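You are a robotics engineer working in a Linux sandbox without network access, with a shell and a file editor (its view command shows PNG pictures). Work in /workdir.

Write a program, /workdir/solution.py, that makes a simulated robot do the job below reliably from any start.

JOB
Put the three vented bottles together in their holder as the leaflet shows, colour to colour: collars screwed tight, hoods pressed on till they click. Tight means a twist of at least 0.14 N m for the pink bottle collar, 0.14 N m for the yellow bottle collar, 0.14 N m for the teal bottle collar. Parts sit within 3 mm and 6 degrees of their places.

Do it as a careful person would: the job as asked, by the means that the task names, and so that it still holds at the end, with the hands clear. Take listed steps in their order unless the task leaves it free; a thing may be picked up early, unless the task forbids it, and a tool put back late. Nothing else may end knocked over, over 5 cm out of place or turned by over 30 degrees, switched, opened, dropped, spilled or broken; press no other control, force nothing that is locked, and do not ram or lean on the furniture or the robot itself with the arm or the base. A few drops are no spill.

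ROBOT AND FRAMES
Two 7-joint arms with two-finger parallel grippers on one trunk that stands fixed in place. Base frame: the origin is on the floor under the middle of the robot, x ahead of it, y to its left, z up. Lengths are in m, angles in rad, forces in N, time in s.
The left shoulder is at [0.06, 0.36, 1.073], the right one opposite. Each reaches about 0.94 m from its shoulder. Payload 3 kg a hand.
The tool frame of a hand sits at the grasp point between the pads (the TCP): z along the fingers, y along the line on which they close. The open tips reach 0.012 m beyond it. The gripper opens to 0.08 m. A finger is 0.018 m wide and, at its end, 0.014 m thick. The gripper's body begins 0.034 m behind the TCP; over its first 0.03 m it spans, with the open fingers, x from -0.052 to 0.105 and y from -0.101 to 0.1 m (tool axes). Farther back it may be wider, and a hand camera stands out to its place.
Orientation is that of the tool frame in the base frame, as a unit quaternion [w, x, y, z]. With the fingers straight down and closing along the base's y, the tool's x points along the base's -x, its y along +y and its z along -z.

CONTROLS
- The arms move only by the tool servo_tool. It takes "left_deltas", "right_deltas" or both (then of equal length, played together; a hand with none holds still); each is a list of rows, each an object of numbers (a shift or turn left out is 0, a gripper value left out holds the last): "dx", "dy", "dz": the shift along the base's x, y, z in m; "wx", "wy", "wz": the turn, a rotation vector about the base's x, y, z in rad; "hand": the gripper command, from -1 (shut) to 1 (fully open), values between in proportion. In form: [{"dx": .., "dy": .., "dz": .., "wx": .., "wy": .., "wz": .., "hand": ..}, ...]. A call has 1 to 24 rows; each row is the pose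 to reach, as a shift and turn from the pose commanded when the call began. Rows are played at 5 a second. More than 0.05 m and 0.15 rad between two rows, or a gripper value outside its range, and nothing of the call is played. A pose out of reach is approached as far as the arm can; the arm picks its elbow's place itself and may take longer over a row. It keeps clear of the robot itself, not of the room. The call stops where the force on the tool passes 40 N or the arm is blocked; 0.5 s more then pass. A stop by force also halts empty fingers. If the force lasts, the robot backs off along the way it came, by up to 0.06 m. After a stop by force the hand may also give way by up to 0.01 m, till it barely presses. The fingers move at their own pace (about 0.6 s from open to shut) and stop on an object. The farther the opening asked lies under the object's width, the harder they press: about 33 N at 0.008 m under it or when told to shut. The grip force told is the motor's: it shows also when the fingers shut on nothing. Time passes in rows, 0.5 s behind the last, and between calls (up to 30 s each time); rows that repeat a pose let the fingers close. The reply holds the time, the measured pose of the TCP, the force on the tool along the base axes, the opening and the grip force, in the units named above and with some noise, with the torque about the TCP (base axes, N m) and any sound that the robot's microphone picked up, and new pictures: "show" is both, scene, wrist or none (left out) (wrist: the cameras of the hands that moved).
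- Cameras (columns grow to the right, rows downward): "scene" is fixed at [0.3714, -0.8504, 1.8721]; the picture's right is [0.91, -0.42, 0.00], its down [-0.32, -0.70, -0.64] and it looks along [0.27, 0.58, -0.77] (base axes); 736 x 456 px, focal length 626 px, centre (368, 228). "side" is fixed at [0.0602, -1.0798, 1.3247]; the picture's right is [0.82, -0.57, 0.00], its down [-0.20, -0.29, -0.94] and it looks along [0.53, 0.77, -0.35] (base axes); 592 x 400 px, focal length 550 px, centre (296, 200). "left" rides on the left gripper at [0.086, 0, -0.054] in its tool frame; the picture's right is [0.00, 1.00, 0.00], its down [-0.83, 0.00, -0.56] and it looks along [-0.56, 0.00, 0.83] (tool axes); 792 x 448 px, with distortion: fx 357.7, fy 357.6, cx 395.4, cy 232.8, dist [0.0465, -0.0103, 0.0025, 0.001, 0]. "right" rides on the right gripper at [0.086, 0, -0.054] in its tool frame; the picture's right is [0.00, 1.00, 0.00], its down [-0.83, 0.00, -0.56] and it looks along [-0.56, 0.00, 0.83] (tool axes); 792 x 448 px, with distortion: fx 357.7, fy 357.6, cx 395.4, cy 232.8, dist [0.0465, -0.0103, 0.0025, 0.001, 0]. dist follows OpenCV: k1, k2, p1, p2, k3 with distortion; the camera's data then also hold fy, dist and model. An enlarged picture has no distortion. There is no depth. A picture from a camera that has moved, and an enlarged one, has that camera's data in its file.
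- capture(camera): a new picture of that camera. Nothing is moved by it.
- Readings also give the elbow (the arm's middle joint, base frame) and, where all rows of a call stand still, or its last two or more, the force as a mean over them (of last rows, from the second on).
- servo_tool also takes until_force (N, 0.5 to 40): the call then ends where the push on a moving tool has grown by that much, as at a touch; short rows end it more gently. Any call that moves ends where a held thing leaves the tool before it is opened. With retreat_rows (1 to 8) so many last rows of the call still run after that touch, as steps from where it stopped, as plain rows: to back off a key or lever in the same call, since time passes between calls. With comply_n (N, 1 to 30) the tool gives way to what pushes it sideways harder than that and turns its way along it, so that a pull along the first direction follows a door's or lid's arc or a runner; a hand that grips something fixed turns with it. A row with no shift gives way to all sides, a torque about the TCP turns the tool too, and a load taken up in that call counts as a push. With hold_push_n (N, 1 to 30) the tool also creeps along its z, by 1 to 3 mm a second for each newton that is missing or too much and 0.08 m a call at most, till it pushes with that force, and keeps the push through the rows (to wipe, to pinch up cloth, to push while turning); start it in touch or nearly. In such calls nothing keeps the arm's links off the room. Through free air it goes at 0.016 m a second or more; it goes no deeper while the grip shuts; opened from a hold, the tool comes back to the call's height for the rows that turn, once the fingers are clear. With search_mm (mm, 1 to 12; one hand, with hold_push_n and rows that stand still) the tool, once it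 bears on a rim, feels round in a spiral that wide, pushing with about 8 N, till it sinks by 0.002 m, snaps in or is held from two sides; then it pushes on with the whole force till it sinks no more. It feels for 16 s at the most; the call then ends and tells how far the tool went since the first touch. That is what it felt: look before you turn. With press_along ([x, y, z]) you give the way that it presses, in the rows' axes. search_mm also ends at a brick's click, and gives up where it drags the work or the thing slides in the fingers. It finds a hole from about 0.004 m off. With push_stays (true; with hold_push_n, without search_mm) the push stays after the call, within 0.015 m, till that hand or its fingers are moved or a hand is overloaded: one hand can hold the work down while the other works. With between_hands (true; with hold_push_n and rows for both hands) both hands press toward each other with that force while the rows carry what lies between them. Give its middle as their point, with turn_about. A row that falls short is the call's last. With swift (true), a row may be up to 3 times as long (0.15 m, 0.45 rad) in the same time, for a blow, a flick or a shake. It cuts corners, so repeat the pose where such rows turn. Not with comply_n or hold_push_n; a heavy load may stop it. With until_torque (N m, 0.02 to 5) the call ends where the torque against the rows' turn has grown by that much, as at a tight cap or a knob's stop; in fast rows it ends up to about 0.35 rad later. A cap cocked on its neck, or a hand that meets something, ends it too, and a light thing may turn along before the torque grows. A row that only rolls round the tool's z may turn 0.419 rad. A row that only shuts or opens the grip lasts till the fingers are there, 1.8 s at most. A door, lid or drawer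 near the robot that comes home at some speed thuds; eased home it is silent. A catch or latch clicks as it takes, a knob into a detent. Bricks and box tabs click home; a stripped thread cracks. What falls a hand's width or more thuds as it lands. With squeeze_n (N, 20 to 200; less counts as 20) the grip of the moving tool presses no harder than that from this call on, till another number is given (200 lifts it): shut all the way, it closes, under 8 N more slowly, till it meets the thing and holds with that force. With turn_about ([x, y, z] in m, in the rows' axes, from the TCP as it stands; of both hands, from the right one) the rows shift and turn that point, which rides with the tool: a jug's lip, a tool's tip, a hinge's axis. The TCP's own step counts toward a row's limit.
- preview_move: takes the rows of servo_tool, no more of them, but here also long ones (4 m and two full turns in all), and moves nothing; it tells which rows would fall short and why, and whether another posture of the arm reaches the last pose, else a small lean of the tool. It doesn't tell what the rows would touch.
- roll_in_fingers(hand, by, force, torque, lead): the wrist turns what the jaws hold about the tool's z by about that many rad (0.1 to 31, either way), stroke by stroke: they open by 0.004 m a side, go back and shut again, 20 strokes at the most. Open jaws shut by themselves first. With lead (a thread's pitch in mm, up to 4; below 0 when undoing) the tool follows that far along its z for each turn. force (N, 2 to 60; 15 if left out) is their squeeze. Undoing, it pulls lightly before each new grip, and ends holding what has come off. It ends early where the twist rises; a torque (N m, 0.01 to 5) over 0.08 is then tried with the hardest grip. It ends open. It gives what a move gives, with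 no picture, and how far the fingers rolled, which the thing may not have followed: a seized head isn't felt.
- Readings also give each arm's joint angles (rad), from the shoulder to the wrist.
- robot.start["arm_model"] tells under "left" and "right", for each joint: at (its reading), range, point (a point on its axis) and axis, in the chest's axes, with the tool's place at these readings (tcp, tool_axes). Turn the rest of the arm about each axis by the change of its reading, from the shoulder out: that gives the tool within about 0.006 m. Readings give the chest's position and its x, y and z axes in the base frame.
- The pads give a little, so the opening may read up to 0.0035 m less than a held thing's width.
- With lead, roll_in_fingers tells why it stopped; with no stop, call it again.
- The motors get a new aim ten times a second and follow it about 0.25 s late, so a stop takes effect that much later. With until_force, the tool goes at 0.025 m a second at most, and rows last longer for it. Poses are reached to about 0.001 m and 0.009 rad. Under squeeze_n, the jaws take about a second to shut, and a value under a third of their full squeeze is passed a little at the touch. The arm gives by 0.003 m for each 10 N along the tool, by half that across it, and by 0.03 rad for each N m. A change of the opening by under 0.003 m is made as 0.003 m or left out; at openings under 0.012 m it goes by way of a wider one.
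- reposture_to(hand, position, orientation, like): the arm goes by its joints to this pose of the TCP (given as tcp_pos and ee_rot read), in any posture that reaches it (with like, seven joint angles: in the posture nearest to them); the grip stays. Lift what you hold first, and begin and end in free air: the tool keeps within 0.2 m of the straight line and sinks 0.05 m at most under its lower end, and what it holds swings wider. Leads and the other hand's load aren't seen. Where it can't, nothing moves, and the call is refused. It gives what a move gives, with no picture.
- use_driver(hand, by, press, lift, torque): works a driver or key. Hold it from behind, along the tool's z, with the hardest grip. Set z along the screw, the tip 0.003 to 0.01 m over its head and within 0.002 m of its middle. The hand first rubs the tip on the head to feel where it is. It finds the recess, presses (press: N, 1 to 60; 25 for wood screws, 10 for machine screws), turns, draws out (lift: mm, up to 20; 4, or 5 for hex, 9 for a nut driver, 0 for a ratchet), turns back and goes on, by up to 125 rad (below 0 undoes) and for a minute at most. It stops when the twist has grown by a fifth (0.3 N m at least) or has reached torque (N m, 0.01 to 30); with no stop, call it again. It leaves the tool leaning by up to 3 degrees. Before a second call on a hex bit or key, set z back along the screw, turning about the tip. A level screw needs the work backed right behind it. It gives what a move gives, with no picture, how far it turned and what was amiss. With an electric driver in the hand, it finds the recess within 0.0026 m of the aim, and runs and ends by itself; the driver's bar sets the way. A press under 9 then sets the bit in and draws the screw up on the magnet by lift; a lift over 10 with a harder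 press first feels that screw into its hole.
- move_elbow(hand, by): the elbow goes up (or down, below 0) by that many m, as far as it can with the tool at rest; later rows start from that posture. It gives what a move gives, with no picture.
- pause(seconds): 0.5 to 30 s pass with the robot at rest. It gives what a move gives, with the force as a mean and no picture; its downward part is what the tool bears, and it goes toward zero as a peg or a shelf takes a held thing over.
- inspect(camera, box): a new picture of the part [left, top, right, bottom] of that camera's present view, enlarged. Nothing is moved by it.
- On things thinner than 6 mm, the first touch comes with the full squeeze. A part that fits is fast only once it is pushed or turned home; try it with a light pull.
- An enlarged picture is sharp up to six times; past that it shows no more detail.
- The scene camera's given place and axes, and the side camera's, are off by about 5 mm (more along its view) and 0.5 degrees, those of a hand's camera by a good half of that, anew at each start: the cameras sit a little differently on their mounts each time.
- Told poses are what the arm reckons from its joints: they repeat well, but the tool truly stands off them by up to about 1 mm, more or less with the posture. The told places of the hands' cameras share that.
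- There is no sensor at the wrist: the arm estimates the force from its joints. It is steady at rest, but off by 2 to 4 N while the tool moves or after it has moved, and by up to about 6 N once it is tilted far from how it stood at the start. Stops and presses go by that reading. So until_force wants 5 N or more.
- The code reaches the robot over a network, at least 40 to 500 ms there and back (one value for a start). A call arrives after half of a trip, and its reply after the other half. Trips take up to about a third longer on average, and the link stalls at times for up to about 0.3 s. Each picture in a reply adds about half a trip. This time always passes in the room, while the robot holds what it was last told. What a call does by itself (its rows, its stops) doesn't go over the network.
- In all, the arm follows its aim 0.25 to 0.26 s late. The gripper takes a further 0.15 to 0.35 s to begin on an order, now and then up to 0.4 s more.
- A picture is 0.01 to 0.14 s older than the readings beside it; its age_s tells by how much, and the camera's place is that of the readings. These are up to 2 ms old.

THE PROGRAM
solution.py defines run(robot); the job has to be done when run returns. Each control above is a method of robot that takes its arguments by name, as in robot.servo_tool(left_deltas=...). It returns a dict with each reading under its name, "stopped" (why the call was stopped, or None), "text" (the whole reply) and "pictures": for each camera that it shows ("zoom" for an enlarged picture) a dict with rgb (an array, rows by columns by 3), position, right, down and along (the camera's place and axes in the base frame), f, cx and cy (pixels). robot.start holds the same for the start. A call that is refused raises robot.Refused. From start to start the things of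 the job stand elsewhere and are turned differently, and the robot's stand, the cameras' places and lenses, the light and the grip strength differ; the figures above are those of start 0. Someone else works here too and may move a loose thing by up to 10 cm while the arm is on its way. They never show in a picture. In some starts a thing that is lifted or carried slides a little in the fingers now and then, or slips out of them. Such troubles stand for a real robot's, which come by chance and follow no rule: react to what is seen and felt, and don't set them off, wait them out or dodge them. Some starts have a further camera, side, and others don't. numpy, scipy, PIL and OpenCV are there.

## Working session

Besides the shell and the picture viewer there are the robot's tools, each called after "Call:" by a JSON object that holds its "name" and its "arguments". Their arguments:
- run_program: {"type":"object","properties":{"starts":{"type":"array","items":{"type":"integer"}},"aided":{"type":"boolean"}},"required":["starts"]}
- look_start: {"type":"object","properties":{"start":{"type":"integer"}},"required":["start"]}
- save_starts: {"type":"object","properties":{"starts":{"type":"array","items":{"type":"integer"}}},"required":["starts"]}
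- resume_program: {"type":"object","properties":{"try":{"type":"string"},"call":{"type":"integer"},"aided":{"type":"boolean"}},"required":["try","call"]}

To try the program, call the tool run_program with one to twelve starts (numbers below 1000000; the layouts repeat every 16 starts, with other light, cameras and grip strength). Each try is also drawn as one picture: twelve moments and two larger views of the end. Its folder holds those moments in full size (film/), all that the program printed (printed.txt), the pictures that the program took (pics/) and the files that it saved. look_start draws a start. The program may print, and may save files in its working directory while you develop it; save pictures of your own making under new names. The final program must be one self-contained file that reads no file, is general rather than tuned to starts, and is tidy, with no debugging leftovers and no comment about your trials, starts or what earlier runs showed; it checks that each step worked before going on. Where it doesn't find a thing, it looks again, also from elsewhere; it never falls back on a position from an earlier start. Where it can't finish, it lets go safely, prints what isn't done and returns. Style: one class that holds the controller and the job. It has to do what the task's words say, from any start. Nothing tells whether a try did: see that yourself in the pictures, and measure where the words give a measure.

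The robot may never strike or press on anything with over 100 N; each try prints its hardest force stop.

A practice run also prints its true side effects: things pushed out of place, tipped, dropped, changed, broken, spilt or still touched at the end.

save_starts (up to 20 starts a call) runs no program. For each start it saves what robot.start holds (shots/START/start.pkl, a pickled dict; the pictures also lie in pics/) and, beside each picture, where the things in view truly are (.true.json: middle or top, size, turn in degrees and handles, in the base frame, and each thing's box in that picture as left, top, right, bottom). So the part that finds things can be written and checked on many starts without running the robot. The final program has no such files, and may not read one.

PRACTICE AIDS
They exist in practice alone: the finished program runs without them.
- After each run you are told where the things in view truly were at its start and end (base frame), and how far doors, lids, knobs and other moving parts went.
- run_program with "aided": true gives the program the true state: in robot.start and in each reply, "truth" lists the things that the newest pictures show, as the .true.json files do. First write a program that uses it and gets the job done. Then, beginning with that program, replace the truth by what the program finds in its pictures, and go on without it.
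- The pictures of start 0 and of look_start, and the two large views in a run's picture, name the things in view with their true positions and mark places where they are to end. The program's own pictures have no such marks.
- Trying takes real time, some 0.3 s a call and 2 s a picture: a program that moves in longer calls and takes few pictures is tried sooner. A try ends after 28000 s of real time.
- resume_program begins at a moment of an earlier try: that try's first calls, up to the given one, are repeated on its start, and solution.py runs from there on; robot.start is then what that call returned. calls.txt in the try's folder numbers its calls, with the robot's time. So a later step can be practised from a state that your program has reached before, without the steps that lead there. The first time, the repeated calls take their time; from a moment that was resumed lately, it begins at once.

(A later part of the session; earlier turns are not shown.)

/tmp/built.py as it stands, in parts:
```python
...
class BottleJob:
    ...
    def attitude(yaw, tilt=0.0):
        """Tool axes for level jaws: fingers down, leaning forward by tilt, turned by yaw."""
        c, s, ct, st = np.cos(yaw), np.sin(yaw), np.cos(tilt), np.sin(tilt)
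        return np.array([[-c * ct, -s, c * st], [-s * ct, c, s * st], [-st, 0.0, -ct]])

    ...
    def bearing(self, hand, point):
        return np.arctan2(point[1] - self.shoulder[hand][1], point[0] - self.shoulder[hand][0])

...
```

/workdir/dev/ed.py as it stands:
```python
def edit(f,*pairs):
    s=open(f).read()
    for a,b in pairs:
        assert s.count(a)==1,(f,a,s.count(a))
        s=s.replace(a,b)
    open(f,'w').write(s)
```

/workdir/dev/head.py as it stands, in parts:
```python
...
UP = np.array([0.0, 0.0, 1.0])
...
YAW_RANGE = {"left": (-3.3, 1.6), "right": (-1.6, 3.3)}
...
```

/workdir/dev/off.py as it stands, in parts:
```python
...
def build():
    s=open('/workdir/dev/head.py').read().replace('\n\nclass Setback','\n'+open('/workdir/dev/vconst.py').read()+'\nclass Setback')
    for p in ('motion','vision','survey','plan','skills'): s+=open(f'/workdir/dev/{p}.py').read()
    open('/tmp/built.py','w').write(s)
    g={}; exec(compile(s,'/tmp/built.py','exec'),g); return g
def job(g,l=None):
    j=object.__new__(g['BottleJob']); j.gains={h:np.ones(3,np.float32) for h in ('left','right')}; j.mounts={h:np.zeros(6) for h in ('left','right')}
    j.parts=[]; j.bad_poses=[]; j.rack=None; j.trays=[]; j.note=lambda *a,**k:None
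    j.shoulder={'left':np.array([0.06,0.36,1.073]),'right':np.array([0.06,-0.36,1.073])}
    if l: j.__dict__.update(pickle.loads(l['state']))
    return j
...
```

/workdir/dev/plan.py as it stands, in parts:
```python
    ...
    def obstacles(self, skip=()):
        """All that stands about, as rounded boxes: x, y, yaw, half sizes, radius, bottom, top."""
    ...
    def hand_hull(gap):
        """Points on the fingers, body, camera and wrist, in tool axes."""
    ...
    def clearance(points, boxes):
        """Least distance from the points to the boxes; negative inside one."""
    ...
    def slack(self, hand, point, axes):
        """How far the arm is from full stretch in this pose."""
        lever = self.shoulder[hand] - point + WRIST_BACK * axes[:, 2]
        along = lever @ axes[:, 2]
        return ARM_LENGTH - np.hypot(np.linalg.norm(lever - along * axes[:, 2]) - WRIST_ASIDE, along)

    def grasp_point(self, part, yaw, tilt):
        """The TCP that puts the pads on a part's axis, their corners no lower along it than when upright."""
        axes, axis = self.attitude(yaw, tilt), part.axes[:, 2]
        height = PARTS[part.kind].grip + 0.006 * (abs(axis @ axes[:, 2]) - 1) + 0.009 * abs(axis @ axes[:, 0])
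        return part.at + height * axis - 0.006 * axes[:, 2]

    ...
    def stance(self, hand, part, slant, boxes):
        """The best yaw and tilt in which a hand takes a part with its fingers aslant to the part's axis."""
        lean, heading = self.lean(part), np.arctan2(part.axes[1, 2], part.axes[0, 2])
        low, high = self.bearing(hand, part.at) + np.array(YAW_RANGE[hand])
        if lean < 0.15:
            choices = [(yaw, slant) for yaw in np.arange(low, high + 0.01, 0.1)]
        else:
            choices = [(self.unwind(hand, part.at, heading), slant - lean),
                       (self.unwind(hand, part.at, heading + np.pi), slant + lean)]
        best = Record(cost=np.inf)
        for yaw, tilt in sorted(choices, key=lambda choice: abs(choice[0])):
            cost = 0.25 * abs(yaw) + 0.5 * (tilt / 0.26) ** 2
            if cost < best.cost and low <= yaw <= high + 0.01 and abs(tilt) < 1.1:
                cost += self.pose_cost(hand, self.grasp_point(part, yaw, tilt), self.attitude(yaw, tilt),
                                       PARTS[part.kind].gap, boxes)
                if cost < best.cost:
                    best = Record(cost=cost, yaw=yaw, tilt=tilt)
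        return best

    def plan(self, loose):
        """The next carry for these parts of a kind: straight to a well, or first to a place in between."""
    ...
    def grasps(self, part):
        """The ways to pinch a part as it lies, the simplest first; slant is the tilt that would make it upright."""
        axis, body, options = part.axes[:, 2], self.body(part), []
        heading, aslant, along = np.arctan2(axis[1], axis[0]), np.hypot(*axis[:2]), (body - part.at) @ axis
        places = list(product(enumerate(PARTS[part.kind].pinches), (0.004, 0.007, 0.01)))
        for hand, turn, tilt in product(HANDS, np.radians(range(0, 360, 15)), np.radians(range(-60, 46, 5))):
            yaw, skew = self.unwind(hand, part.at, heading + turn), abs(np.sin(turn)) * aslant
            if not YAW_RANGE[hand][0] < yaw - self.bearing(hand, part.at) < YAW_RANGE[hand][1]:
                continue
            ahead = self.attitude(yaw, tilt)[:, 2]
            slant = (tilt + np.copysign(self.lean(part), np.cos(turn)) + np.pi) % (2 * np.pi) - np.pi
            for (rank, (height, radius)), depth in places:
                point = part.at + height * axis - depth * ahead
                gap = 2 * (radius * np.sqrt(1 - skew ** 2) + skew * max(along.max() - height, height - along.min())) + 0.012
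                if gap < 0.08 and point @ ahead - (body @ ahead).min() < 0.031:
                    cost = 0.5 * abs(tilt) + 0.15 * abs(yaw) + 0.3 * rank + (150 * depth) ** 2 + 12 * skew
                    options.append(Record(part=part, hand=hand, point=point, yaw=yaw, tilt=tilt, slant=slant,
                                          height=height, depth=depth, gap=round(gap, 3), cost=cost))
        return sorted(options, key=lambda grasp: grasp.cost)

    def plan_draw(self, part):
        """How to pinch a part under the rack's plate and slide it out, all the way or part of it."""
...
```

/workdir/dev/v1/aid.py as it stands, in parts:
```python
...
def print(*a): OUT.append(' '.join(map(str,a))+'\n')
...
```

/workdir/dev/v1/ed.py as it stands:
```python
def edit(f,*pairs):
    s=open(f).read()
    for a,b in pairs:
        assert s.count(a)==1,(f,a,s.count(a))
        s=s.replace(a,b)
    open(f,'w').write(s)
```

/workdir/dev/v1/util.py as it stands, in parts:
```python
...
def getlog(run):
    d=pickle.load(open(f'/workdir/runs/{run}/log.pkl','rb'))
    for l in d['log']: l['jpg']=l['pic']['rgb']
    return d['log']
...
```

```bash
cd /workdir/dev; cat survey.py; cat t_plan.py off.py rep.sh
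```

```text
    # ------------------------------------------------------------ finding things

    def view_of(self, hand, target, distance, yaw=0.0, tilt=-0.1, lowest=TRAVEL):
        """Take a picture of a point from about that distance, or as near as the arm can come."""
        axes = self.attitude(yaw, tilt)
        point = target - axes @ (CAMERA_AT + distance * CAMERA_AIM)
        point[0], point[2] = max(point[0], 0.33), max(point[2], TABLE + lowest)
        while self.slack(hand, point, axes) < 0.02:
            point[:2] += 0.01 * (self.shoulder[hand] - point)[:2]
        self.take_turn(hand)
        self.travel(hand, point, yaw, tilt, None if self.load else 0.08)
        return self.look(hand)

    def on_holder(self, back, left, height, holder=None):
        """A point given in the holder's own axes."""
        x, y, yaw = self.holder if holder is None else holder
        c, s = np.cos(yaw), np.sin(yaw)
        return np.array([x + c * back - s * left, y + s * back + c * left, TABLE + height])

    def dot(self, colour, holder=None):
        return self.on_holder(-DOT_FRONT, self.slots[colour], HOLDER_TOP, holder)

    def seat(self, kind, well):
        return self.on_holder(WELL_BACK, self.slots[well], PARTS[kind].seat)

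    def place_holder(self, holder):
        """Note where the holder is; what stands in it goes along."""
        for part in self.parts:
            if part.well:
                slot = WELL_BACK, self.slots[part.well], 0.0
                part.at = part.at + self.on_holder(*slot, holder) - self.on_holder(*slot)
        self.holder = holder

    def spot_holder(self, view):
        """Find the holder by its row of three dots; says whether it is in this view."""
        dots = [self.sightings(view, [self.thing("dot", colour, (TABLE + HOLDER_TOP) * UP)]) for colour in COLOURS]
        for row in sorted(product(*dots), key=lambda row: -sum(dot.support for dot in row)):
            right, middle, left = sorted(row, key=lambda dot: dot.at[1])
            line = left.at - right.at
            if (min(dot.support for dot in row) > 0.8 and abs(np.linalg.norm(line) - 2 * WELL_PITCH) < 0.012
                    and np.linalg.norm((left.at + right.at) / 2 - middle.at) < 0.006):
                yaw = np.arctan2(-line[0], line[1])
                self.place_holder(np.r_[middle.at[:2] + DOT_FRONT * np.array([np.cos(yaw), np.sin(yaw)]), yaw])
                self.slots = {left.colour: WELL_PITCH, middle.colour: 0.0, right.colour: -WELL_PITCH}
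                return True
        return False

    def find_holder(self):
        for x, y in ((0.68, 0.05), (0.8, 0.0), (0.55, 0.0), (0.68, -0.2), (0.68, 0.25)):
            for hand in HANDS:
                if self.spot_holder(self.view_of(hand, np.array([x, y, TABLE]), 0.4)):
                    return
        raise Setback("the holder is not to be seen")

    def dots_in(self, view, reach=12):
        """The holder's dots that show whole in a view, near where they are expected."""
        fits = [self.fit([view], self.thing("dot", colour, self.dot(colour)), self.freedom(0.01), reach)
                for colour in COLOURS]
        return [dot for dot in fits if dot.seen > 0.9 and dot.support > 0.7]

    def track_holder(self, view):
        """Bring the holder's place up to date from a view; says whether that worked."""
        dots = self.dots_in(view)
        if not dots or len(dots) == 1 and np.linalg.norm(dots[0].at - self.dot(dots[0].colour)) > 0.006:
            return self.spot_holder(view)

        def misses(holder):
            return np.concatenate([(self.dot(dot.colour, holder) - dot.at)[:2] for dot in dots]
                                  + [0.02 * (holder - self.holder)[2:]])

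        self.place_holder(least_squares(misses, self.holder).x)
        return True

    def calibrate(self, hand):
        """Find how a hand's camera sits on its mount, from the dots seen in several poses."""
        target, marks = self.on_holder(-DOT_FRONT, 0, HOLDER_TOP), []
        across = 0.7 * self.bearing(hand, target)
        for distance, yaw, tilt in ((0.3, 0, 0), (0.17, 0, 0), (0.2, across - 1.1, 0), (0.2, across + 1.1, 0),
                                    (0.2, 0, -0.45), (0.23, 0, 0.35)):
            view = self.view_of(hand, target, distance, yaw, tilt, lowest=0.13)
            marks += [(view, dot.colour, self.project(view, dot.at)) for dot in self.dots_in(view, 16)]

        def misses(state):
            pixels = []
            for view, colour, pixel in marks:
                self.mount(view, state[:6])
                pixels += list(self.project(view, self.dot(colour, state[6:9]) + state[9] * UP) - pixel)
            return np.r_[pixels, 200 * state[:3], 150 * state[3:6], 1200 * state[9]]

        result = least_squares(misses, np.r_[np.zeros(6), self.holder, 0.0], x_scale=0.003, loss="soft_l1")
        if len(marks) < 11 or np.percentile(np.abs(result.fun), 85) > 1.2:
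            return False
        self.mounts[hand], self.holder = result.x[:6], result.x[6:9]
        return True

    def ground(self, point):
        """Height of the tray floor or table top at a place."""
        return TABLE + TRAY_FLOOR * any(self.is_over(point, tray, tray.size) for tray in self.trays)

    def standing(self, kind, colour):
        """A part upright at the height of its place on the trays."""
        return self.thing(kind, colour, (TABLE + (RACK_TOP if kind == "vent" else TRAY_FLOOR)) * UP)

    def body(self, part):
        """Points all over a part."""
        pieces = PROFILES[part.kind] + (PROFILES["tube"] if part.kind == "vent" else [])
        return part.at + self.lathe(sum(pieces, [])) @ part.axes.T

    @staticmethod
    def lean(part):
        return np.arctan2(np.hypot(*part.axes[:2, 2]), part.axes[2, 2])

    @staticmethod
    def footing(place):
        """A frame on the table top, from x, y and yaw."""
        return Record(at=np.r_[place[:2], TABLE], axes=Rotation.from_rotvec(place[2] * UP).as_matrix())

    @staticmethod
    def is_over(point, frame, size):
        return (np.abs((point - frame.at) @ frame.axes)[:2] < np.divide(size, 2)).all()

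    def in_workspace(self, point):
        """Whether a part can be at this place; the leaflet's drawings don't count."""
        back, left, _ = (point - self.layout.at) @ self.layout.axes
        return back < LEAFLET_BACK or abs(left) > LEAFLET_WIDTH / 2 + 0.6 * back

    def standing_parts(self, view):
        """All the parts that a view shows upright on the table or in the rack."""
        groups = [[self.standing(kind, colour) for kind in ("bottle", "collar", "hood")] for colour in COLOURS]
        groups += [[self.standing("vent", None)], [self.standing("teat", None)]]
        found, kept = [part for models in groups for part in self.sightings(view, models)
                       if not self.is_over(part.at, self.footing(self.holder), HOLDER_SIZE)], []
        for part in sorted(found, key=lambda part: -part.support):
            part.pixel = self.project(view, part.at + (0.058 if part.kind == "bottle" else 0.01) * UP)
            if all(np.linalg.norm(part.pixel - other.pixel) > 12 for other in kept):
                kept.append(part)
        return kept

    def find_parts(self):
        """Look over both trays, from more places while something is missing."""
        views, sightings = [], []
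        tour = [("left", 0.29, 0.38, 0.0), ("left", 0.2, 0.38, 0.3), ("right", -0.3, 0.38, 0.0),
                ("right", -0.33, 0.33, 0.4), ("right", -0.26, 0.28, -0.3), ("left", 0.3, 0.3, -0.5),
                ("left", 0.0, 0.42, 0.0), ("left", 0.42, 0.42, 0.0), ("right", -0.45, 0.42, 0.0),
                ("right", -0.25, 0.26, 1.2), ("right", -0.25, 0.26, -1.0)]
        for hand, left, distance, yaw in tour:
            views.append(self.view_of(hand, self.on_holder(-0.03, left, 0.02), distance, yaw))
            sightings += self.standing_parts(views[-1])
            self.parts = []
            for part in sorted(sightings, key=lambda part: -sum(
                    other.support * other.seen for other in sightings
                    if other.kind == part.kind and np.linalg.norm(other.at - part.at) < 0.015) - part.support):
                twins = [other for other in self.parts if (other.kind, other.colour) == (part.kind, part.colour)]
                if (len(twins) < (1 if part.colour else 3)
                        and all(np.linalg.norm(other.at - part.at) > 0.03 for other in self.parts)):
                    self.parts.append(part)
            if len(views) >= 4 and len(self.parts) == 3 * len(STEPS):
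                break
        self.find_trays(views)
        for (kinds, _), tray in zip(TRAYS, self.trays):
            for kind, (index, colour) in product(kinds, enumerate(COLOURS)):
                colour = None if kind in ("vent", "teat") else colour
                if sum((part.kind, part.colour) == (kind, colour) for part in self.parts) <= (0 if colour else index):
                    self.parts.append(self.thing(kind, colour, tray.at))
                    self.parts[-1].astray = True

    def find_trays(self, views):
        """Fit the trays round their parts; the rack runs through its vent tubes, its y toward the open tray."""
        trays = []
        for kinds, size in TRAYS:
            places = [part.at for part in self.parts if part.kind in kinds]
            if not places:
                raise Setback("a tray's parts are not to be seen")
            tray = self.thing("tray", None, np.r_[np.mean(places, axis=0)[:2], TABLE],
                              Rotation.from_rotvec(self.holder[2] * UP).as_matrix())
            tray.size = size
            for reach in (30, 8):
                tray = self.fit(views, tray, self.freedom(0.02, spin=0.1), reach)
            trays.append(tray)
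        self.trays = trays
        across = trays[0].axes[:, 1]
        sides = [(part.at - trays[0].at) @ across for part in self.parts if part.kind == "vent"]
        if not sides:
            raise Setback("the vent tubes are not to be seen")
        side = np.median(sides)
        self.rack = Record(at=trays[0].at + side * across, axes=trays[0].axes * (-np.sign(side), -np.sign(side), 1))

    def track_trays(self, view):
        """Bring the places of the trays up to date from a wide view; the rack goes along with its tray."""
        for tray in self.trays:
            found = self.fit([view], tray, self.freedom(0.005, spin=0.02), 24)
            if found.seen > 0.3 and found.support > 0.8:
                if tray is self.trays[0]:
                    turn = found.axes @ tray.axes.T
                    self.rack = Record(at=found.at + turn @ (self.rack.at - tray.at), axes=turn @ self.rack.axes)
                tray.at, tray.axes = found.at, found.axes

    def survey(self):
        self.find_holder()
        for hand in HANDS:
            for _ in range(3):
                if self.calibrate(hand):
                    break
                self.find_holder()
            else:
                raise Setback(f"the {hand} camera can't be calibrated")
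        self.layout = self.footing(self.holder)
        self.find_parts()

    def spot(self, view, part, reach=12):
        """Refine a loose part's place from a close view; says whether it is there."""
        if part.bare:
            found = self.fit([view], part, self.freedom(0.005, 0.0005, 0.01, 0.1), reach)
        else:
            found = self.settle([view], part, reach)
        if found.support < 0.5 or found.support * found.seen < 0.22:
            return False
        part.at, part.axes = found.at, found.axes
        return True

    def settle(self, views, part, reach):
        """Fit an upright part, at the height of the floor that it turns out to stand on."""
        found = self.fit(views, part, self.freedom(0.008), reach)
        if found.at[2] < TABLE + 0.01 and found.at[2] != self.ground(found.at):
            found.at[2] = self.ground(found.at)
            found = self.fit(views, found, self.freedom(0.005), 8)
        return found

    def strangers(self, view, part):
        """The patches of a part's colour that no thing of known place explains."""
        known = [self.thing("dot", colour, self.dot(colour)) for colour in COLOURS]
        known += [other for other in self.parts if not other.astray]
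        return self.blobs(view, self.tint_of(part), known)

    def candidates(self, view, part):
        """The pixels at which a view may show a part that is astray, likeliest first, and how it would stand there."""
        rated = []
        for middle, area in self.strangers(view, part):
            upright = self.standing(part.kind, part.colour)
            share = area / max(self.lay_on(view, upright, middle), 1)
            if 0.12 < share < 5 and np.linalg.norm(upright.at - view.origin) < 0.6 and self.in_workspace(upright.at):
                fallen = self.fit_any_way([view], part, self.cast(view, middle[None], TABLE + 0.03)[0])
                rating = max(self.likeness([view], self.settle([view], upright, 12)), fallen.likeness)
                if rating > 0.45:
                    rated.append((rating, middle, upright))
        return [option[1:] for option in sorted(rated, key=lambda option: -option[0])]

    def view_under_rack(self, point, swing):
        """Look under the rack's plate from the open side of its tray."""
        x, y, _ = -self.rack.axes[:, 1]
        return self.view_of(self.nearer(self.rack.at), point, 0.33, np.arctan2(y, x) + swing, 0.5)

    def nearer(self, point):
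        return min(HANDS, key=lambda hand: np.linalg.norm(self.shoulder[hand] - point))

    def identify(self, view, pixel, upright):
        """Look at a patch from other sides till a pose of the part explains two views."""
        aim, yaw = self.cast(view, pixel[None], TABLE + 0.03)[0], self.angles(view.hand)[0]
        ray = np.concatenate([self.cast(view, pixel[None], TABLE + height) for height in np.arange(0.008, 0.14, 0.002)])
        for swing in (1.0, -1.0) if yaw < 0.3 else (-1.0, -2.0):
            if self.ways_out(upright):
                second = self.view_under_rack(aim, 0.3 * swing)
            else:
                second = self.view_of(self.nearer(aim), aim, 0.24, np.clip(yaw, -0.5, 0.8) + swing, 0.1)
            views, pixels = [view, second], [middle for middle, _ in self.strangers(second, upright)]
            if not pixels:
                continue
            gaps = np.linalg.norm(self.project(second, ray)[:, None] - pixels, axis=2).min(axis=1)
            fallen, found = self.fit_any_way(views, upright, ray[gaps.argmin()]), self.settle(views, upright, 14)
            if found.support < 0.6 or self.likeness(views, found) < fallen.likeness - 0.12:
                found = fallen
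            self.note("guess", found=found, goal=upright.at, at=found.at, like=self.likeness(views, found))
            if found.support > 0.6 and self.likeness(views, found) > 0.6 and self.in_workspace(found.at):
                return found
        return None

    def search_views(self, point):
        """Views round a place, under the rack and then all over the table."""
        point = np.r_[point[:2], TABLE + 0.02]
        yield self.view_of(self.nearer(point), point, 0.3)
        if np.linalg.norm(point - self.rack.at) < 0.25:
            yield self.view_under_rack(self.rack.at + 0.015 * UP, 0.0)
        for yaw in (0.9, -0.9):
            yield self.view_of(self.nearer(point), point, 0.28, yaw)
        for (back, yaw), left in product(((-0.06, 0.0), (0.08, 0.6), (-0.1, -0.6)), (0.3, 0.0, -0.3)):
            target = self.layout.at + self.layout.axes @ (back, left * np.copysign(1, point[1]), 0.02)
            yield self.view_of(self.nearer(target), target, 0.4, yaw)

    def recheck(self, view):
        """After a fall: follow the loose parts that a view shows, and doubt those that are gone."""
        for part in self.parts:
            if part.astray or part.well and (part.kind not in ("vent", "teat") or part is not self.stack(part.well)[-1]):
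                continue
            if self.fit([view], part, self.freedom(1e-4), 4).seen > 0.9:
                found = Record(**vars(part))
                if not self.spot(view, found, 16) or found.at[2] > TABLE + 0.07 and np.linalg.norm(found.at - part.at) > 0.004:
                    part.astray, part.well, part.fast = True, None, False
                    self.note("doubt", kind=part.kind, colour=part.colour)
                elif np.linalg.norm(found.at - part.at) > 0.004:
                    part.at, part.axes = found.at, found.axes

    def relocate(self, part):
        """Search for a part, starting from its last known place."""
        for view in self.search_views(part.at):
            self.track_holder(view)
            self.track_trays(view)
            if self.fell:
                self.fell = False
                self.recheck(view)
            for pixel, upright in self.candidates(view, part)[:3]:
                found = self.identify(view, pixel, upright)
                if found:
                    part.at, part.axes, part.bare, part.astray = found.at, found.axes, found.bare, False
                    return True
        return False
from drops import *
g=build(); T=g['TABLE']; UP=g['UP']; rng=np.random.default_rng(1)
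for run in ('020_start27','020_start26'):
    l=[l for l in getlog(run) if 'pick' in l['stack']][0]; j=job(g,l); print(run,j.holder.round(2))
    for p in j.parts: p.astray=False
    for p in j.parts: p.astray=p.kind=='vent'
    teat=[p for p in j.parts if p.kind=='teat'][0]; keep=teat.at.copy()
    for depth in (0.0,0.01,0.018,0.024,0.028,0.032):
        teat.at=j.rack.at+j.rack.axes@(0.04,0.028-depth,0.004); t0=time.time()
        try: q=j.plan_draw(teat); print(' draw',depth,'c%.1f yaw%.2f tilt%.0f h%.3f d%.3f'%(q.cost,q.yaw,np.degrees(q.tilt),q.height,q.depth),(q.way*1e3).round(),'%.1fs'%(time.time()-t0))
        except g['Setback']: print(' draw',depth,'none','%.1fs'%(time.time()-t0))
    teat.at=keep
    for kind,lean in (('bottle',90),('vent',137),('vent',180),('teat',118),('collar',180),('collar',87),('hood',180),('hood',140),('hood',122)):
        p=[p for p in j.parts if p.kind==kind][1]; keep=p.at.copy(),p.axes; out=[]; t0=time.time()
        for h in (0,1.6,3.1,4.7)[:1 if lean==180 else 4]:
            L=np.radians(lean); ax=np.array([np.cos(h)*np.sin(L),np.sin(h)*np.sin(L),np.cos(L)]); p.axes=j.frame(ax)
            p.at=keep[0]+(np.array([0,0.07,0]) if kind=='vent' else 0); p.at=p.at-0.04*ax*(kind=='bottle'); p.at[2]+=j.ground(p.at)-j.body(p)[:,2].min()
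            try: q=j.plan_righting(p); out.append(('' if q.part is p else 'N!')+'c%.0f t%.0f>%d,t%.0f'%(q.cost,np.degrees(q.tilt),q.release.degrees,np.degrees(q.release.tilt)))
            except g['Setback']: out.append('none')
        p.at,p.axes=keep; print(' ',kind,lean,' | '.join(out),'%.1fs'%(time.time()-t0))
"""offline harness"""
import sys,pickle,time,subprocess; sys.path.insert(0,'/workdir/dev')
from util import *
def build():
    s=open('/workdir/dev/head.py').read().replace('\n\nclass Setback','\n'+open('/workdir/dev/vconst.py').read()+'\nclass Setback')
    for p in ('motion','vision','survey','plan','skills'): s+=open(f'/workdir/dev/{p}.py').read()
    open('/tmp/built.py','w').write(s)
    g={}; exec(compile(s,'/tmp/built.py','exec'),g); return g
def job(g,l=None):
    j=object.__new__(g['BottleJob']); j.gains={h:np.ones(3,np.float32) for h in ('left','right')}; j.mounts={h:np.zeros(6) for h in ('left','right')}
    j.parts=[]; j.bad_poses=[]; j.rack=None; j.trays=[]; j.note=lambda *a,**k:None
    j.shoulder={'left':np.array([0.06,0.36,1.073]),'right':np.array([0.06,-0.36,1.073])}
    if l: j.__dict__.update(pickle.loads(l['state']))
    return j
def view(j,l):
    j.pose=lambda h:l['pose']; j.opening=lambda h:l['opening']
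    p=dict(l['pic']); p['rgb']=img(l)[...,::-1]; return j.read_view(l['hand'],p)
def draw(j,v,things,crop=None,z=3):
    im=np.clip(v.rgb[...,::-1]*(0.7+0.3*v.clear[...,None]),0,255).astype(np.uint8); im=cv2.resize(im,None,fx=z,fy=z,interpolation=cv2.INTER_CUBIC)
    allp=[]
    for t in things:
        for sp,pl,n,tint in j.outline(v,t):
            f,c=j.edges(v,pl,n,tint,3); allp.append(pl)
            for p,d in zip(pl,f): cv2.circle(im,(p*z).astype(int).tolist(),1,(0,255,0) if abs(d)<1.3 else (0,0,255),-1)
    if crop:
        a=np.concatenate(allp); c=((a.min(0)+a.max(0))/2*z).astype(int); h=crop*z//2
        im=cv2.copyMakeBorder(im,h,h,h,h,0); c=np.clip(c,0,[792*z,448*z]); im=im[c[1]:c[1]+2*h,c[0]:c[0]+2*h]
    return im
def listing(L):
    for i,l in enumerate(L): print(i,round(l['clock']),l['hand'],l['stack'][-3:])
#!/bin/bash
# rep.sh NNN : short report
cd /workdir/runs
for d in $1_*; do echo "== $d $(tr '\n' ';' < $d/printed.txt | cut -c1-200)"; grep -E "SETBACK|Traceback|Error|guess|draw |!!|c1000" $d/out.txt | grep -v "heard: snap'\] *$" | cut -c1-190; echo "   turned: $(grep -B1 screwed $d/out.txt | grep -o 'turned=[0-9.]*' | cut -c8-11 | tr '\n' ' ') dz: $(grep screwed $d/out.txt | awk '{print $5}' | tr '\n' ' ') press: $(grep 'clicked=True' $d/out.txt | awk '{print $3}' | tr '\n' ' ') minseat: $(grep seated $d/out.txt | grep -o ' s[01]\.[0-9]*' | sort | head -2 | tr -d '\n') minheld: $(grep ' held ' $d/out.txt | grep -o ' s[01]\.[0-9]*' | sort | head -2 | tr -d '\n') lowers: $(grep -c lower $d/out.txt)"; done
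```

```bash
cd /workdir/dev; grep -n "def way_out" -A60 v1/plan.py | sed -n 1,75p; grep -n "def draw_out" -A32 v1/skills.py
```

```text
166:    def way_out(self, part):
167-        """How far a part has to come out from under the rack's plate before it can be lifted."""
168-        radius = max(radius for radius, _, _ in PARTS[part.kind].bulk)
169-        if part.at[2] > TABLE + 0.03 or not self.is_over(part.at, self.rack, np.add(RACK_SIZE, (0, 2 * radius + 0.006))):
170-            return 0.0
171-        return RACK_SIZE[1] / 2 + radius + 0.007 - (part.at - self.rack.at) @ self.rack.axes[:, 1]
172-
173-    def plan_draw(self, part):
174-        """How to pinch a part under the rack's plate, as low and as short of its axis as need be."""
175-        boxes, out, best = self.obstacles([part]), self.rack.axes[:, 1], Record(cost=np.inf)
176-        hand, shape = self.nearer(part.at), PARTS[part.kind]
177-        for swing, tilt, sink, short, rest in product(
178-                (0, 0.15, -0.15, 0.3, -0.3, 0.5, -0.5), np.radians([0, -15, -30, -40, -46, -52, -56, -59, -62]),
179-                np.arange(0, 0.0141, 0.001), (0, 0.0015, 0.003, 0.0045), (0, 0.01)):
180-            cost = abs(swing) + 0.5 * abs(tilt) + 100 * sink + 600 * short + 50 * rest
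181-            if cost < best.cost and rest < self.way_out(part) - 0.008:
182-                yaw = self.unwind(hand, part.at, np.arctan2(out[1], out[0]) + swing)
183-                point = self.grasp_point(part, yaw, tilt) - sink * UP + short * out
184-                way, gap = (self.way_out(part) - rest) * out, max(shape.gap, 0.042 if sink else 0.0)
185-                for place in (point, point + way + 0.002 * UP):
186-                    if cost < best.cost:
187-                        cost += self.pose_cost(hand, place, self.attitude(yaw, tilt), gap, boxes)
188-                if cost < best.cost:
189-                    best = Record(cost=cost, hand=hand, point=point, yaw=yaw, tilt=tilt, gap=gap, way=way)
190-        if best.cost == np.inf:
191-            raise Setback("no hand reaches it under the rack")
192-        return best
193-
194-    def plan_strokes(self, collar):
195-        """Hand, tilt and range of yaw for the longest easy strokes round a collar."""
196-        boxes, best = self.obstacles(self.stack(collar.well)), Record(cost=np.inf)
197-        for tilt, hand in product(np.radians([0, 3, 6, 9, 12, 16, 20]), HANDS):
198-            if 8 * tilt + 1 > best.cost:
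199-                break
200-            yaws = self.bearing(hand, collar.at) + np.arange(YAW_RANGE[hand][0], YAW_RANGE[hand][1] + 0.01, 0.1)
201-            costs = np.array([self.pose_cost(hand, self.grasp_point(collar, yaw, tilt), self.attitude(yaw, tilt),
202-                                             PARTS["collar"].gap, boxes) for yaw in yaws])
203-            for low in range(len(yaws)):
204-                for high in range(low + 6, min(low + 27, len(yaws))):
205-                    cost = (costs[low:high + 1].max() + 8 * tilt + 3.0 / (yaws[high] - yaws[low])
206-                            + 0.2 * abs(yaws[high] + yaws[low]))
207-                    if cost < best.cost:
208-                        best = Record(cost=cost, hand=hand, tilt=tilt, start=yaws[high], end=yaws[low])
209-        if best.cost == np.inf:
210-            raise Setback("no hand can turn it")
211-        return best
212-
165:    def draw_out(self, part):
166-        """Slide a part out from under the rack's plate."""
167-        plan = self.plan_draw(part)
168-        self.note("draw", **vars(plan))
169-        hand, yaw, tilt = plan.hand, plan.yaw, plan.tilt
170-        self.take_turn(hand)
171-        part.astray = True
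172-        self.travel(hand, plan.point - 0.085 * self.attitude(yaw, tilt)[:, 2], yaw, tilt, plan.gap)
173-        self.reach_in(hand, plan.point, yaw, tilt)
174-        self.jaws(hand, 0.0, squeeze_n=20)
175-        self.note("pinch")
176-        if self.opening(hand) < 0.002:
177-            raise Setback("the jaws missed it")
178-        self.move(hand, (plan.point + 0.1 * plan.way + 0.001 * UP, yaw, tilt),
179-                  (plan.point + plan.way + 0.002 * UP, yaw, tilt), step=0.005, until_force=12)
180-        part.at = part.at + (self.pose(hand)[0] - plan.point) * (1, 1, 0)
181-        self.note("pinch")
182-        self.let_go(hand, plan.gap)
183-        part.astray = not self.spot(self.look(hand), part, 16)
184-
185-    def press_again(self, hood):
186-        """Take hold of a hood that sits on its collar without having clicked, and press it home."""
187-        if not hood.clicked:
188-            boxes = self.obstacles(self.stack(hood.well))
189-            stances = [(self.stance(hand, hood, tilt, boxes), hand) for hand in HANDS for tilt in TILTS[:5]]
190-            stance, hand = min(stances, key=lambda option: option[0].cost)
191-            if stance.cost == np.inf:
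192-                raise Setback("no hand reaches it")
193-            yaw, tilt, gap = stance.yaw, stance.tilt, PARTS["hood"].gap
194-            self.take_turn(hand)
195-            view = self.view_from(hand, self.grasp_point(hood, yaw, tilt), yaw, tilt, 0.08, gap)
196-            hood.at = self.spot_seat(view, "hood", hood.well)
197-            self.reach_in(hand, self.grasp_point(hood, yaw, tilt), yaw, tilt)
```

```bash
cd /workdir/dev; cat > t_draw.py <<'EOF'
from drops import *
g=build(); T=g['TABLE']; UP=g['UP']
for run in ('020_start27',):
    l=[l for l in getlog(run) if 'pick' in l['stack']][0]; j=job(g,l); print(run,j.holder.round(2))
    for p in j.parts: p.astray=p.kind=='vent'
    for p in j.parts: print(p.kind,p.colour,((p.at-j.rack.at)@j.rack.axes).round(3)) if p.kind in('teat','collar') else 0
    teat=[p for p in j.parts if p.kind=='teat'][0]; keep=teat.at.copy(); x0=(keep-j.rack.at)@j.rack.axes[:,0]
    for x in (x0,0.04):
      for depth in (0.0,0.01,0.018,0.024,0.028,0.032):
        teat.at=j.rack.at+j.rack.axes@(x,0.028-depth,0.004); t0=time.time()
        try: q=j.plan_draw(teat); print(' draw x%.3f'%x,depth,'c%.1f yaw%.2f tilt%.0f h%.3f d%.3f gap%.3f'%(q.cost,q.yaw,np.degrees(q.tilt),q.height,q.depth,q.gap),(q.way*1e3).round(),'%.1fs'%(time.time()-t0))
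        except g['Setback']: print(' draw',depth,'none','%.1fs'%(time.time()-t0))
EOF
python3 t_draw.py; cat drops.py
```

```text
020_start27 [0.64 0.11 0.  ]
teat None [0.084 0.076 0.004]
teat None [-0.001  0.076  0.004]
collar yellow [0.084 0.154 0.004]
teat None [-0.087  0.076  0.004]
collar pink [-0.087  0.154  0.004]
collar teal [-0.001  0.154  0.004]
 draw 0.0 none 5.2s
 draw 0.01 none 5.2s
 draw 0.018 none 5.3s
 draw 0.024 none 5.4s
 draw 0.028 none 5.6s
 draw 0.032 none 5.7s
 draw x0.040 0.0 c6.3 yaw-1.57 tilt-20 h0.018 d0.004 gap0.044 [ -0. -16.   1.] 5.7s
 draw 0.01 none 5.8s
 draw 0.018 none 6.0s
 draw 0.024 none 5.9s
 draw 0.028 none 6.1s
 draw 0.032 none 6.1s
from off import *
import re,glob,os
NAMES={'bottle':'vented','vent':'vent tube','teat':'teat','collar':'collar','hood':'hood'}
def drops():
    for d in sorted(glob.glob('../runs/021_*')):
        L=getlog(os.path.basename(d))
        for t in open(d+'/out.txt'):
            m=re.match(r'\[(\d+)\] drop (\w+) (\w+) tilt (\d+) z (\S+)',t)
            if not m: continue
            i=min(range(len(L)),key=lambda i:abs(L[i]['clock']-int(m[1])))
            kind,col=m[2],None if m[3]=='None' else m[3]
            if i+2>=len(L) or not L[i+1]['truth']: continue
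            c=[x for x in L[i+1]['truth'] if NAMES[kind] in x['name'] and (col is None or col in x['name']) and abs(x['tilt']-int(m[4]))<4 and abs(x['centre'][2]-float(m[5]))<0.002]
            if not c: continue
            p,ax=L[i+1]['pose']; aim=p+ax@np.array([0.086-0.141,0,-0.054+0.265])
            yield d[-1]+'/'+m[1],kind,col,min(c,key=lambda x:np.linalg.norm(x['centre']-aim)),L[i+1],L[i+2]
if __name__=='__main__':
    g=build(); ims=[]
    for name,kind,col,t,a,b in drops():
        j=job(g,b); v=view(j,b); p=j.project(v,np.array(t['centre'])).astype(int); h=80
        im=cv2.copyMakeBorder(img(b),h,h,h,h,0)[p[1]:p[1]+2*h,p[0]:p[0]+2*h].copy(); cv2.putText(im,f"{name} {t['tilt']}",(2,12),0,0.45,(0,0,255),1); ims.append(im)
    sheet(ims,10,'/tmp/s.png',(160,160)); print(len(ims))
```

```bash
cd /workdir/dev; cat > t_draw2.py <<'EOF'
from drops import *
g=build(); T=g['TABLE']; UP=g['UP']
for run in ('020_start27',):
    l=[l for l in getlog(run) if 'pick' in l['stack']][0]; j=job(g,l); print(run,j.holder.round(2),j.rack.at,j.rack.axes.round(2))
    for p in j.parts: p.astray=p.kind=='vent'
    teat=[p for p in j.parts if p.kind=='teat'][0]; keep=teat.at.copy(); x0=(keep-j.rack.at)@j.rack.axes[:,0]
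    for x in (x0,0.04):
      for depth in (0.0,0.018):
        teat.at=j.rack.at+j.rack.axes@(x,0.028-depth,0.004); t0=time.time()
        boxes=j.obstacles([teat]); res=[]
        for q in j.grasps(teat):
            axes=j.attitude(q.yaw,q.tilt); hull=j.hand_hull(q.gap)@axes.T+q.point
            res.append((j.clearance(np.concatenate([hull-b*axes[:,2] for b in (0,0.02,0.045,0.075)]),boxes),j.slack(q.hand,q.point,axes),q))
        res.sort(key=lambda r:-r[0])
        for r,s,q in res[:5]: print(x,depth,'room %.4f slack %.3f'%(r,s),q.hand,'yaw%.2f tilt%.0f h%.3f d%.3f gap%.3f'%(q.yaw,np.degrees(q.tilt),q.height,q.depth,q.gap))
EOF
python3 t_draw2.py
```

```text
020_start27 [0.64 0.11 0.  ] [ 0.61005397 -0.11100676  0.74      ] [[-1. -0.  0.]
 [ 0. -1.  0.]
 [-0. -0.  1.]]
0.0841064163353129 0.0 room 0.0046 slack -0.018 left yaw-1.57 tilt-45 h0.031 d0.010 gap0.028
0.0841064163353129 0.0 room 0.0035 slack -0.002 left yaw-1.57 tilt-40 h0.027 d0.010 gap0.034
0.0841064163353129 0.0 room 0.0033 slack -0.002 left yaw-1.57 tilt-40 h0.031 d0.010 gap0.028
0.0841064163353129 0.0 room 0.0030 slack -0.018 left yaw-1.57 tilt-45 h0.027 d0.010 gap0.034
0.0841064163353129 0.0 room 0.0028 slack -0.016 left yaw-1.57 tilt-45 h0.031 d0.007 gap0.028
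0.0841064163353129 0.018 room 0.0003 slack -0.035 left yaw-1.57 tilt-55 h0.023 d0.010 gap0.040
0.0841064163353129 0.018 room 0.0000 slack 0.131 left yaw0.00 tilt0 h0.031 d0.004 gap0.028
0.0841064163353129 0.018 room 0.0000 slack 0.275 right yaw0.00 tilt0 h0.031 d0.004 gap0.028
0.0841064163353129 0.018 room 0.0000 slack 0.131 left yaw-0.26 tilt0 h0.031 d0.004 gap0.028
0.0841064163353129 0.018 room 0.0000 slack 0.131 left yaw0.26 tilt0 h0.031 d0.004 gap0.028
0.04 0.0 room 0.0057 slack 0.001 left yaw-1.57 tilt-30 h0.018 d0.010 gap0.044
0.04 0.0 room 0.0052 slack 0.016 left yaw-1.57 tilt-25 h0.012 d0.010 gap0.048
0.04 0.0 room 0.0052 slack -0.013 left yaw-1.57 tilt-35 h0.023 d0.010 gap0.040
0.04 0.0 room 0.0047 slack -0.027 left yaw-1.57 tilt-40 h0.027 d0.007 gap0.034
0.04 0.0 room 0.0046 slack 0.002 left yaw-1.57 tilt-30 h0.018 d0.007 gap0.044
0.04 0.018 room 0.0021 slack -0.031 left yaw-1.57 tilt-45 h0.012 d0.010 gap0.048
0.04 0.018 room 0.0021 slack -0.045 left yaw-1.57 tilt-50 h0.018 d0.010 gap0.044
0.04 0.018 room 0.0013 slack -0.029 left yaw-1.57 tilt-45 h0.018 d0.007 gap0.044
0.04 0.018 room 0.0012 slack -0.059 left yaw-1.57 tilt-55 h0.023 d0.010 gap0.040
0.04 0.018 room 0.0007 slack -0.016 left yaw-1.57 tilt-40 h0.012 d0.010 gap0.048
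```

```bash
cd /workdir/dev; python3 - <<'EOF'
from ed import edit
edit('plan.py',
('''    def grasp_point(self, part, yaw, tilt):''','''    def can_turn(self, hand, point, yaw, tilt):
        """Whether the last joint allows this yaw; a hand that leans sideways turns part of the way by the others."""
        turn = yaw - self.bearing(hand, point)
        return YAW_RANGE[hand][0] - 0.02 < turn + 0.9 * tilt * np.sin(turn) < YAW_RANGE[hand][1] + 0.02

    def grasp_point(self, part, yaw, tilt):'''),
('''            if not YAW_RANGE[hand][0] < yaw - self.bearing(hand, part.at) < YAW_RANGE[hand][1]:
''','''            if not self.can_turn(hand, part.at, yaw, tilt):
'''),
('''if cost < best.cost and low <= yaw <= high + 0.01 and abs(tilt) < 1.1:''','''if cost < best.cost and self.can_turn(hand, part.at, yaw, tilt) and abs(tilt) < 1.1:'''))
EOF
python3 t_draw.py; python3 t_draw2.py
```

```text
020_start27 [0.64 0.11 0.  ]
teat None [0.084 0.076 0.004]
teat None [-0.001  0.076  0.004]
collar yellow [0.084 0.154 0.004]
teat None [-0.087  0.076  0.004]
collar pink [-0.087  0.154  0.004]
collar teal [-0.001  0.154  0.004]
 draw x0.084 0.0 c4.4 yaw-1.57 tilt-45 h0.031 d0.007 gap0.028 [ -0. -26.   2.] 5.2s
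 draw 0.01 none 5.1s
 draw 0.018 none 5.3s
 draw 0.024 none 5.6s
 draw 0.028 none 5.6s
 draw 0.032 none 5.5s
 draw x0.040 0.0 c3.6 yaw-1.57 tilt-40 h0.031 d0.004 gap0.028 [ -0. -26.   2.] 5.2s
 draw x0.040 0.01 c9.4 yaw-1.57 tilt-40 h0.023 d0.010 gap0.040 [ -0. -22.   1.] 6.1s
 draw 0.018 none 5.9s
 draw 0.024 none 5.9s
 draw 0.028 none 6.0s
 draw 0.032 none 6.1s
020_start27 [0.64 0.11 0.  ] [ 0.61005397 -0.11100676  0.74      ] [[-1. -0.  0.]
 [ 0. -1.  0.]
 [-0. -0.  1.]]
0.0841064163353129 0.0 room 0.0046 slack -0.018 left yaw-1.57 tilt-45 h0.031 d0.010 gap0.028
0.0841064163353129 0.0 room 0.0046 slack 0.309 right yaw-1.57 tilt-45 h0.031 d0.010 gap0.028
0.0841064163353129 0.0 room 0.0035 slack 0.309 right yaw-1.57 tilt-40 h0.027 d0.010 gap0.034
0.0841064163353129 0.0 room 0.0035 slack -0.002 left yaw-1.57 tilt-40 h0.027 d0.010 gap0.034
0.0841064163353129 0.0 room 0.0033 slack -0.002 left yaw-1.57 tilt-40 h0.031 d0.010 gap0.028
0.0841064163353129 0.018 room 0.0003 slack 0.298 right yaw-1.57 tilt-55 h0.023 d0.010 gap0.040
0.0841064163353129 0.018 room 0.0003 slack -0.035 left yaw-1.57 tilt-55 h0.023 d0.010 gap0.040
0.0841064163353129 0.018 room 0.0000 slack 0.131 left yaw0.00 tilt0 h0.031 d0.004 gap0.028
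0.0841064163353129 0.018 room 0.0000 slack 0.275 right yaw0.00 tilt0 h0.031 d0.004 gap0.028
0.0841064163353129 0.018 room 0.0000 slack 0.131 left yaw-0.26 tilt0 h0.031 d0.004 gap0.028
0.04 0.0 room 0.0057 slack 0.001 left yaw-1.57 tilt-30 h0.018 d0.010 gap0.044
0.04 0.0 room 0.0057 slack 0.265 right yaw-1.57 tilt-30 h0.018 d0.010 gap0.044
0.04 0.0 room 0.0052 slack 0.016 left yaw-1.57 tilt-25 h0.012 d0.010 gap0.048
0.04 0.0 room 0.0052 slack 0.262 right yaw-1.57 tilt-25 h0.012 d0.010 gap0.048
0.04 0.0 room 0.0052 slack -0.013 left yaw-1.57 tilt-35 h0.023 d0.010 gap0.040
0.04 0.018 room 0.0021 slack 0.259 right yaw-1.57 tilt-45 h0.012 d0.010 gap0.048
0.04 0.018 room 0.0021 slack -0.031 left yaw-1.57 tilt-45 h0.012 d0.010 gap0.048
0.04 0.018 room 0.0021 slack -0.045 left yaw-1.57 tilt-50 h0.018 d0.010 gap0.044
0.04 0.018 room 0.0021 slack 0.259 right yaw-1.57 tilt-50 h0.018 d0.010 gap0.044
0.04 0.018 room 0.0013 slack -0.029 left yaw-1.57 tilt-45 h0.018 d0.007 gap0.044
```

```bash
cd /workdir/dev; cat > t_draw3.py <<'EOF'
from drops import *
g=build(); T=g['TABLE']; UP=g['UP']
src=open('v1/plan.py').read(); a=src.index('    def way_out'); b=src.index('    def plan_strokes')
exec('class Old(BottleJob):\n'+src[a:b].replace('plan_draw','old_draw'),g)
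for run in ('020_start27',):
    l=[l for l in getlog(run) if 'pick' in l['stack']][0]; j=job(g,l); j.__class__=g['Old']
    for alone in (0,1):
      teat=[p for p in j.parts if p.kind=='teat'][0]
      for p in j.parts: p.astray=p.kind=='vent' or (alone and p.kind=='teat' and p is not teat)
      for x in (0.084,0.04):
        for depth in (0.0,0.01,0.018,0.024,0.028):
          teat.at=j.rack.at+j.rack.axes@(x,0.028-depth,0.004); o=[]
          try: q=j.old_draw(teat); o.append('OLD c%.1f yaw%.2f tilt%.0f z%.4f gap%.3f %s'%(q.cost,q.yaw,np.degrees(q.tilt),q.point[2]-teat.at[2],q.gap,((q.point-teat.at)*1e3).round(1)))
          except g['Setback']: o.append('OLD none')
          try: q=j.plan_draw(teat); o.append('NEW c%.1f yaw%.2f tilt%.0f h%.3f d%.3f gap%.3f %s'%(q.cost,q.yaw,np.degrees(q.tilt),q.height,q.depth,q.gap,(q.way*1e3).round()))
          except g['Setback']: o.append('NEW none')
          print(alone,x,depth,*o)
EOF
python3 t_draw3.py
```

```text
0 0.084 0.0 OLD c2.1 yaw-1.57 tilt-46 z0.0378 gap0.028 [-0.  -5.8 37.8] NEW c4.4 yaw-1.57 tilt-45 h0.031 d0.007 gap0.028 [ -0. -26.   2.]
0 0.084 0.01 OLD none NEW none
0 0.084 0.018 OLD none NEW none
0 0.084 0.024 OLD none NEW none
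0 0.084 0.028 OLD none NEW none
0 0.04 0.0 OLD c1.8 yaw-1.57 tilt-40 z0.0320 gap0.042 [-0.  -3.9 32. ] NEW c3.6 yaw-1.57 tilt-40 h0.031 d0.004 gap0.028 [ -0. -26.   2.]
0 0.04 0.01 OLD c4.6 yaw-1.57 tilt-40 z0.0250 gap0.042 [-0.  -3.9 25. ] NEW c9.4 yaw-1.57 tilt-40 h0.023 d0.010 gap0.040 [ -0. -22.   1.]
0 0.04 0.018 OLD c8.3 yaw-1.57 tilt-52 z0.0275 gap0.042 [-0.  -6.2 27.5] NEW none
0 0.04 0.024 OLD none NEW none
0 0.04 0.028 OLD none NEW none
1 0.084 0.0 OLD c1.0 yaw-1.57 tilt-56 z0.0372 gap0.028 [-0.  -5.  37.2] NEW c3.2 yaw-1.57 tilt-55 h0.031 d0.007 gap0.028 [ -0. -26.   2.]
1 0.084 0.01 OLD none NEW none
1 0.084 0.018 OLD none NEW none
1 0.084 0.024 OLD none NEW none
1 0.084 0.028 OLD none NEW none
1 0.04 0.0 OLD c0.9 yaw-1.57 tilt-56 z0.0362 gap0.042 [-0.  -5.  36.2] NEW c2.4 yaw-1.57 tilt-50 h0.027 d0.004 gap0.034 [ -0. -26.   2.]
1 0.04 0.01 OLD c2.1 yaw-1.57 tilt-46 z0.0238 gap0.042 [-0.  -4.3 23.8] NEW c3.7 yaw-1.57 tilt-45 h0.018 d0.004 gap0.044 [ -0. -36.   2.]
1 0.04 0.018 OLD c4.7 yaw-1.57 tilt-62 z0.0286 gap0.042 [-0.  -5.3 28.6] NEW c5.7 yaw-1.57 tilt-55 h0.018 d0.007 gap0.044 [ -0. -27.   1.]
1 0.04 0.024 OLD c6.0 yaw-1.57 tilt-59 z0.0249 gap0.042 [-0.  -5.1 24.9] NEW c8.1 yaw-1.57 tilt-55 h0.018 d0.010 gap0.044 [ -0. -30.   1.]
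1 0.04 0.028 OLD c8.6 yaw-1.57 tilt-62 z0.0276 gap0.042 [-0.  -6.8 27.6] NEW none
```

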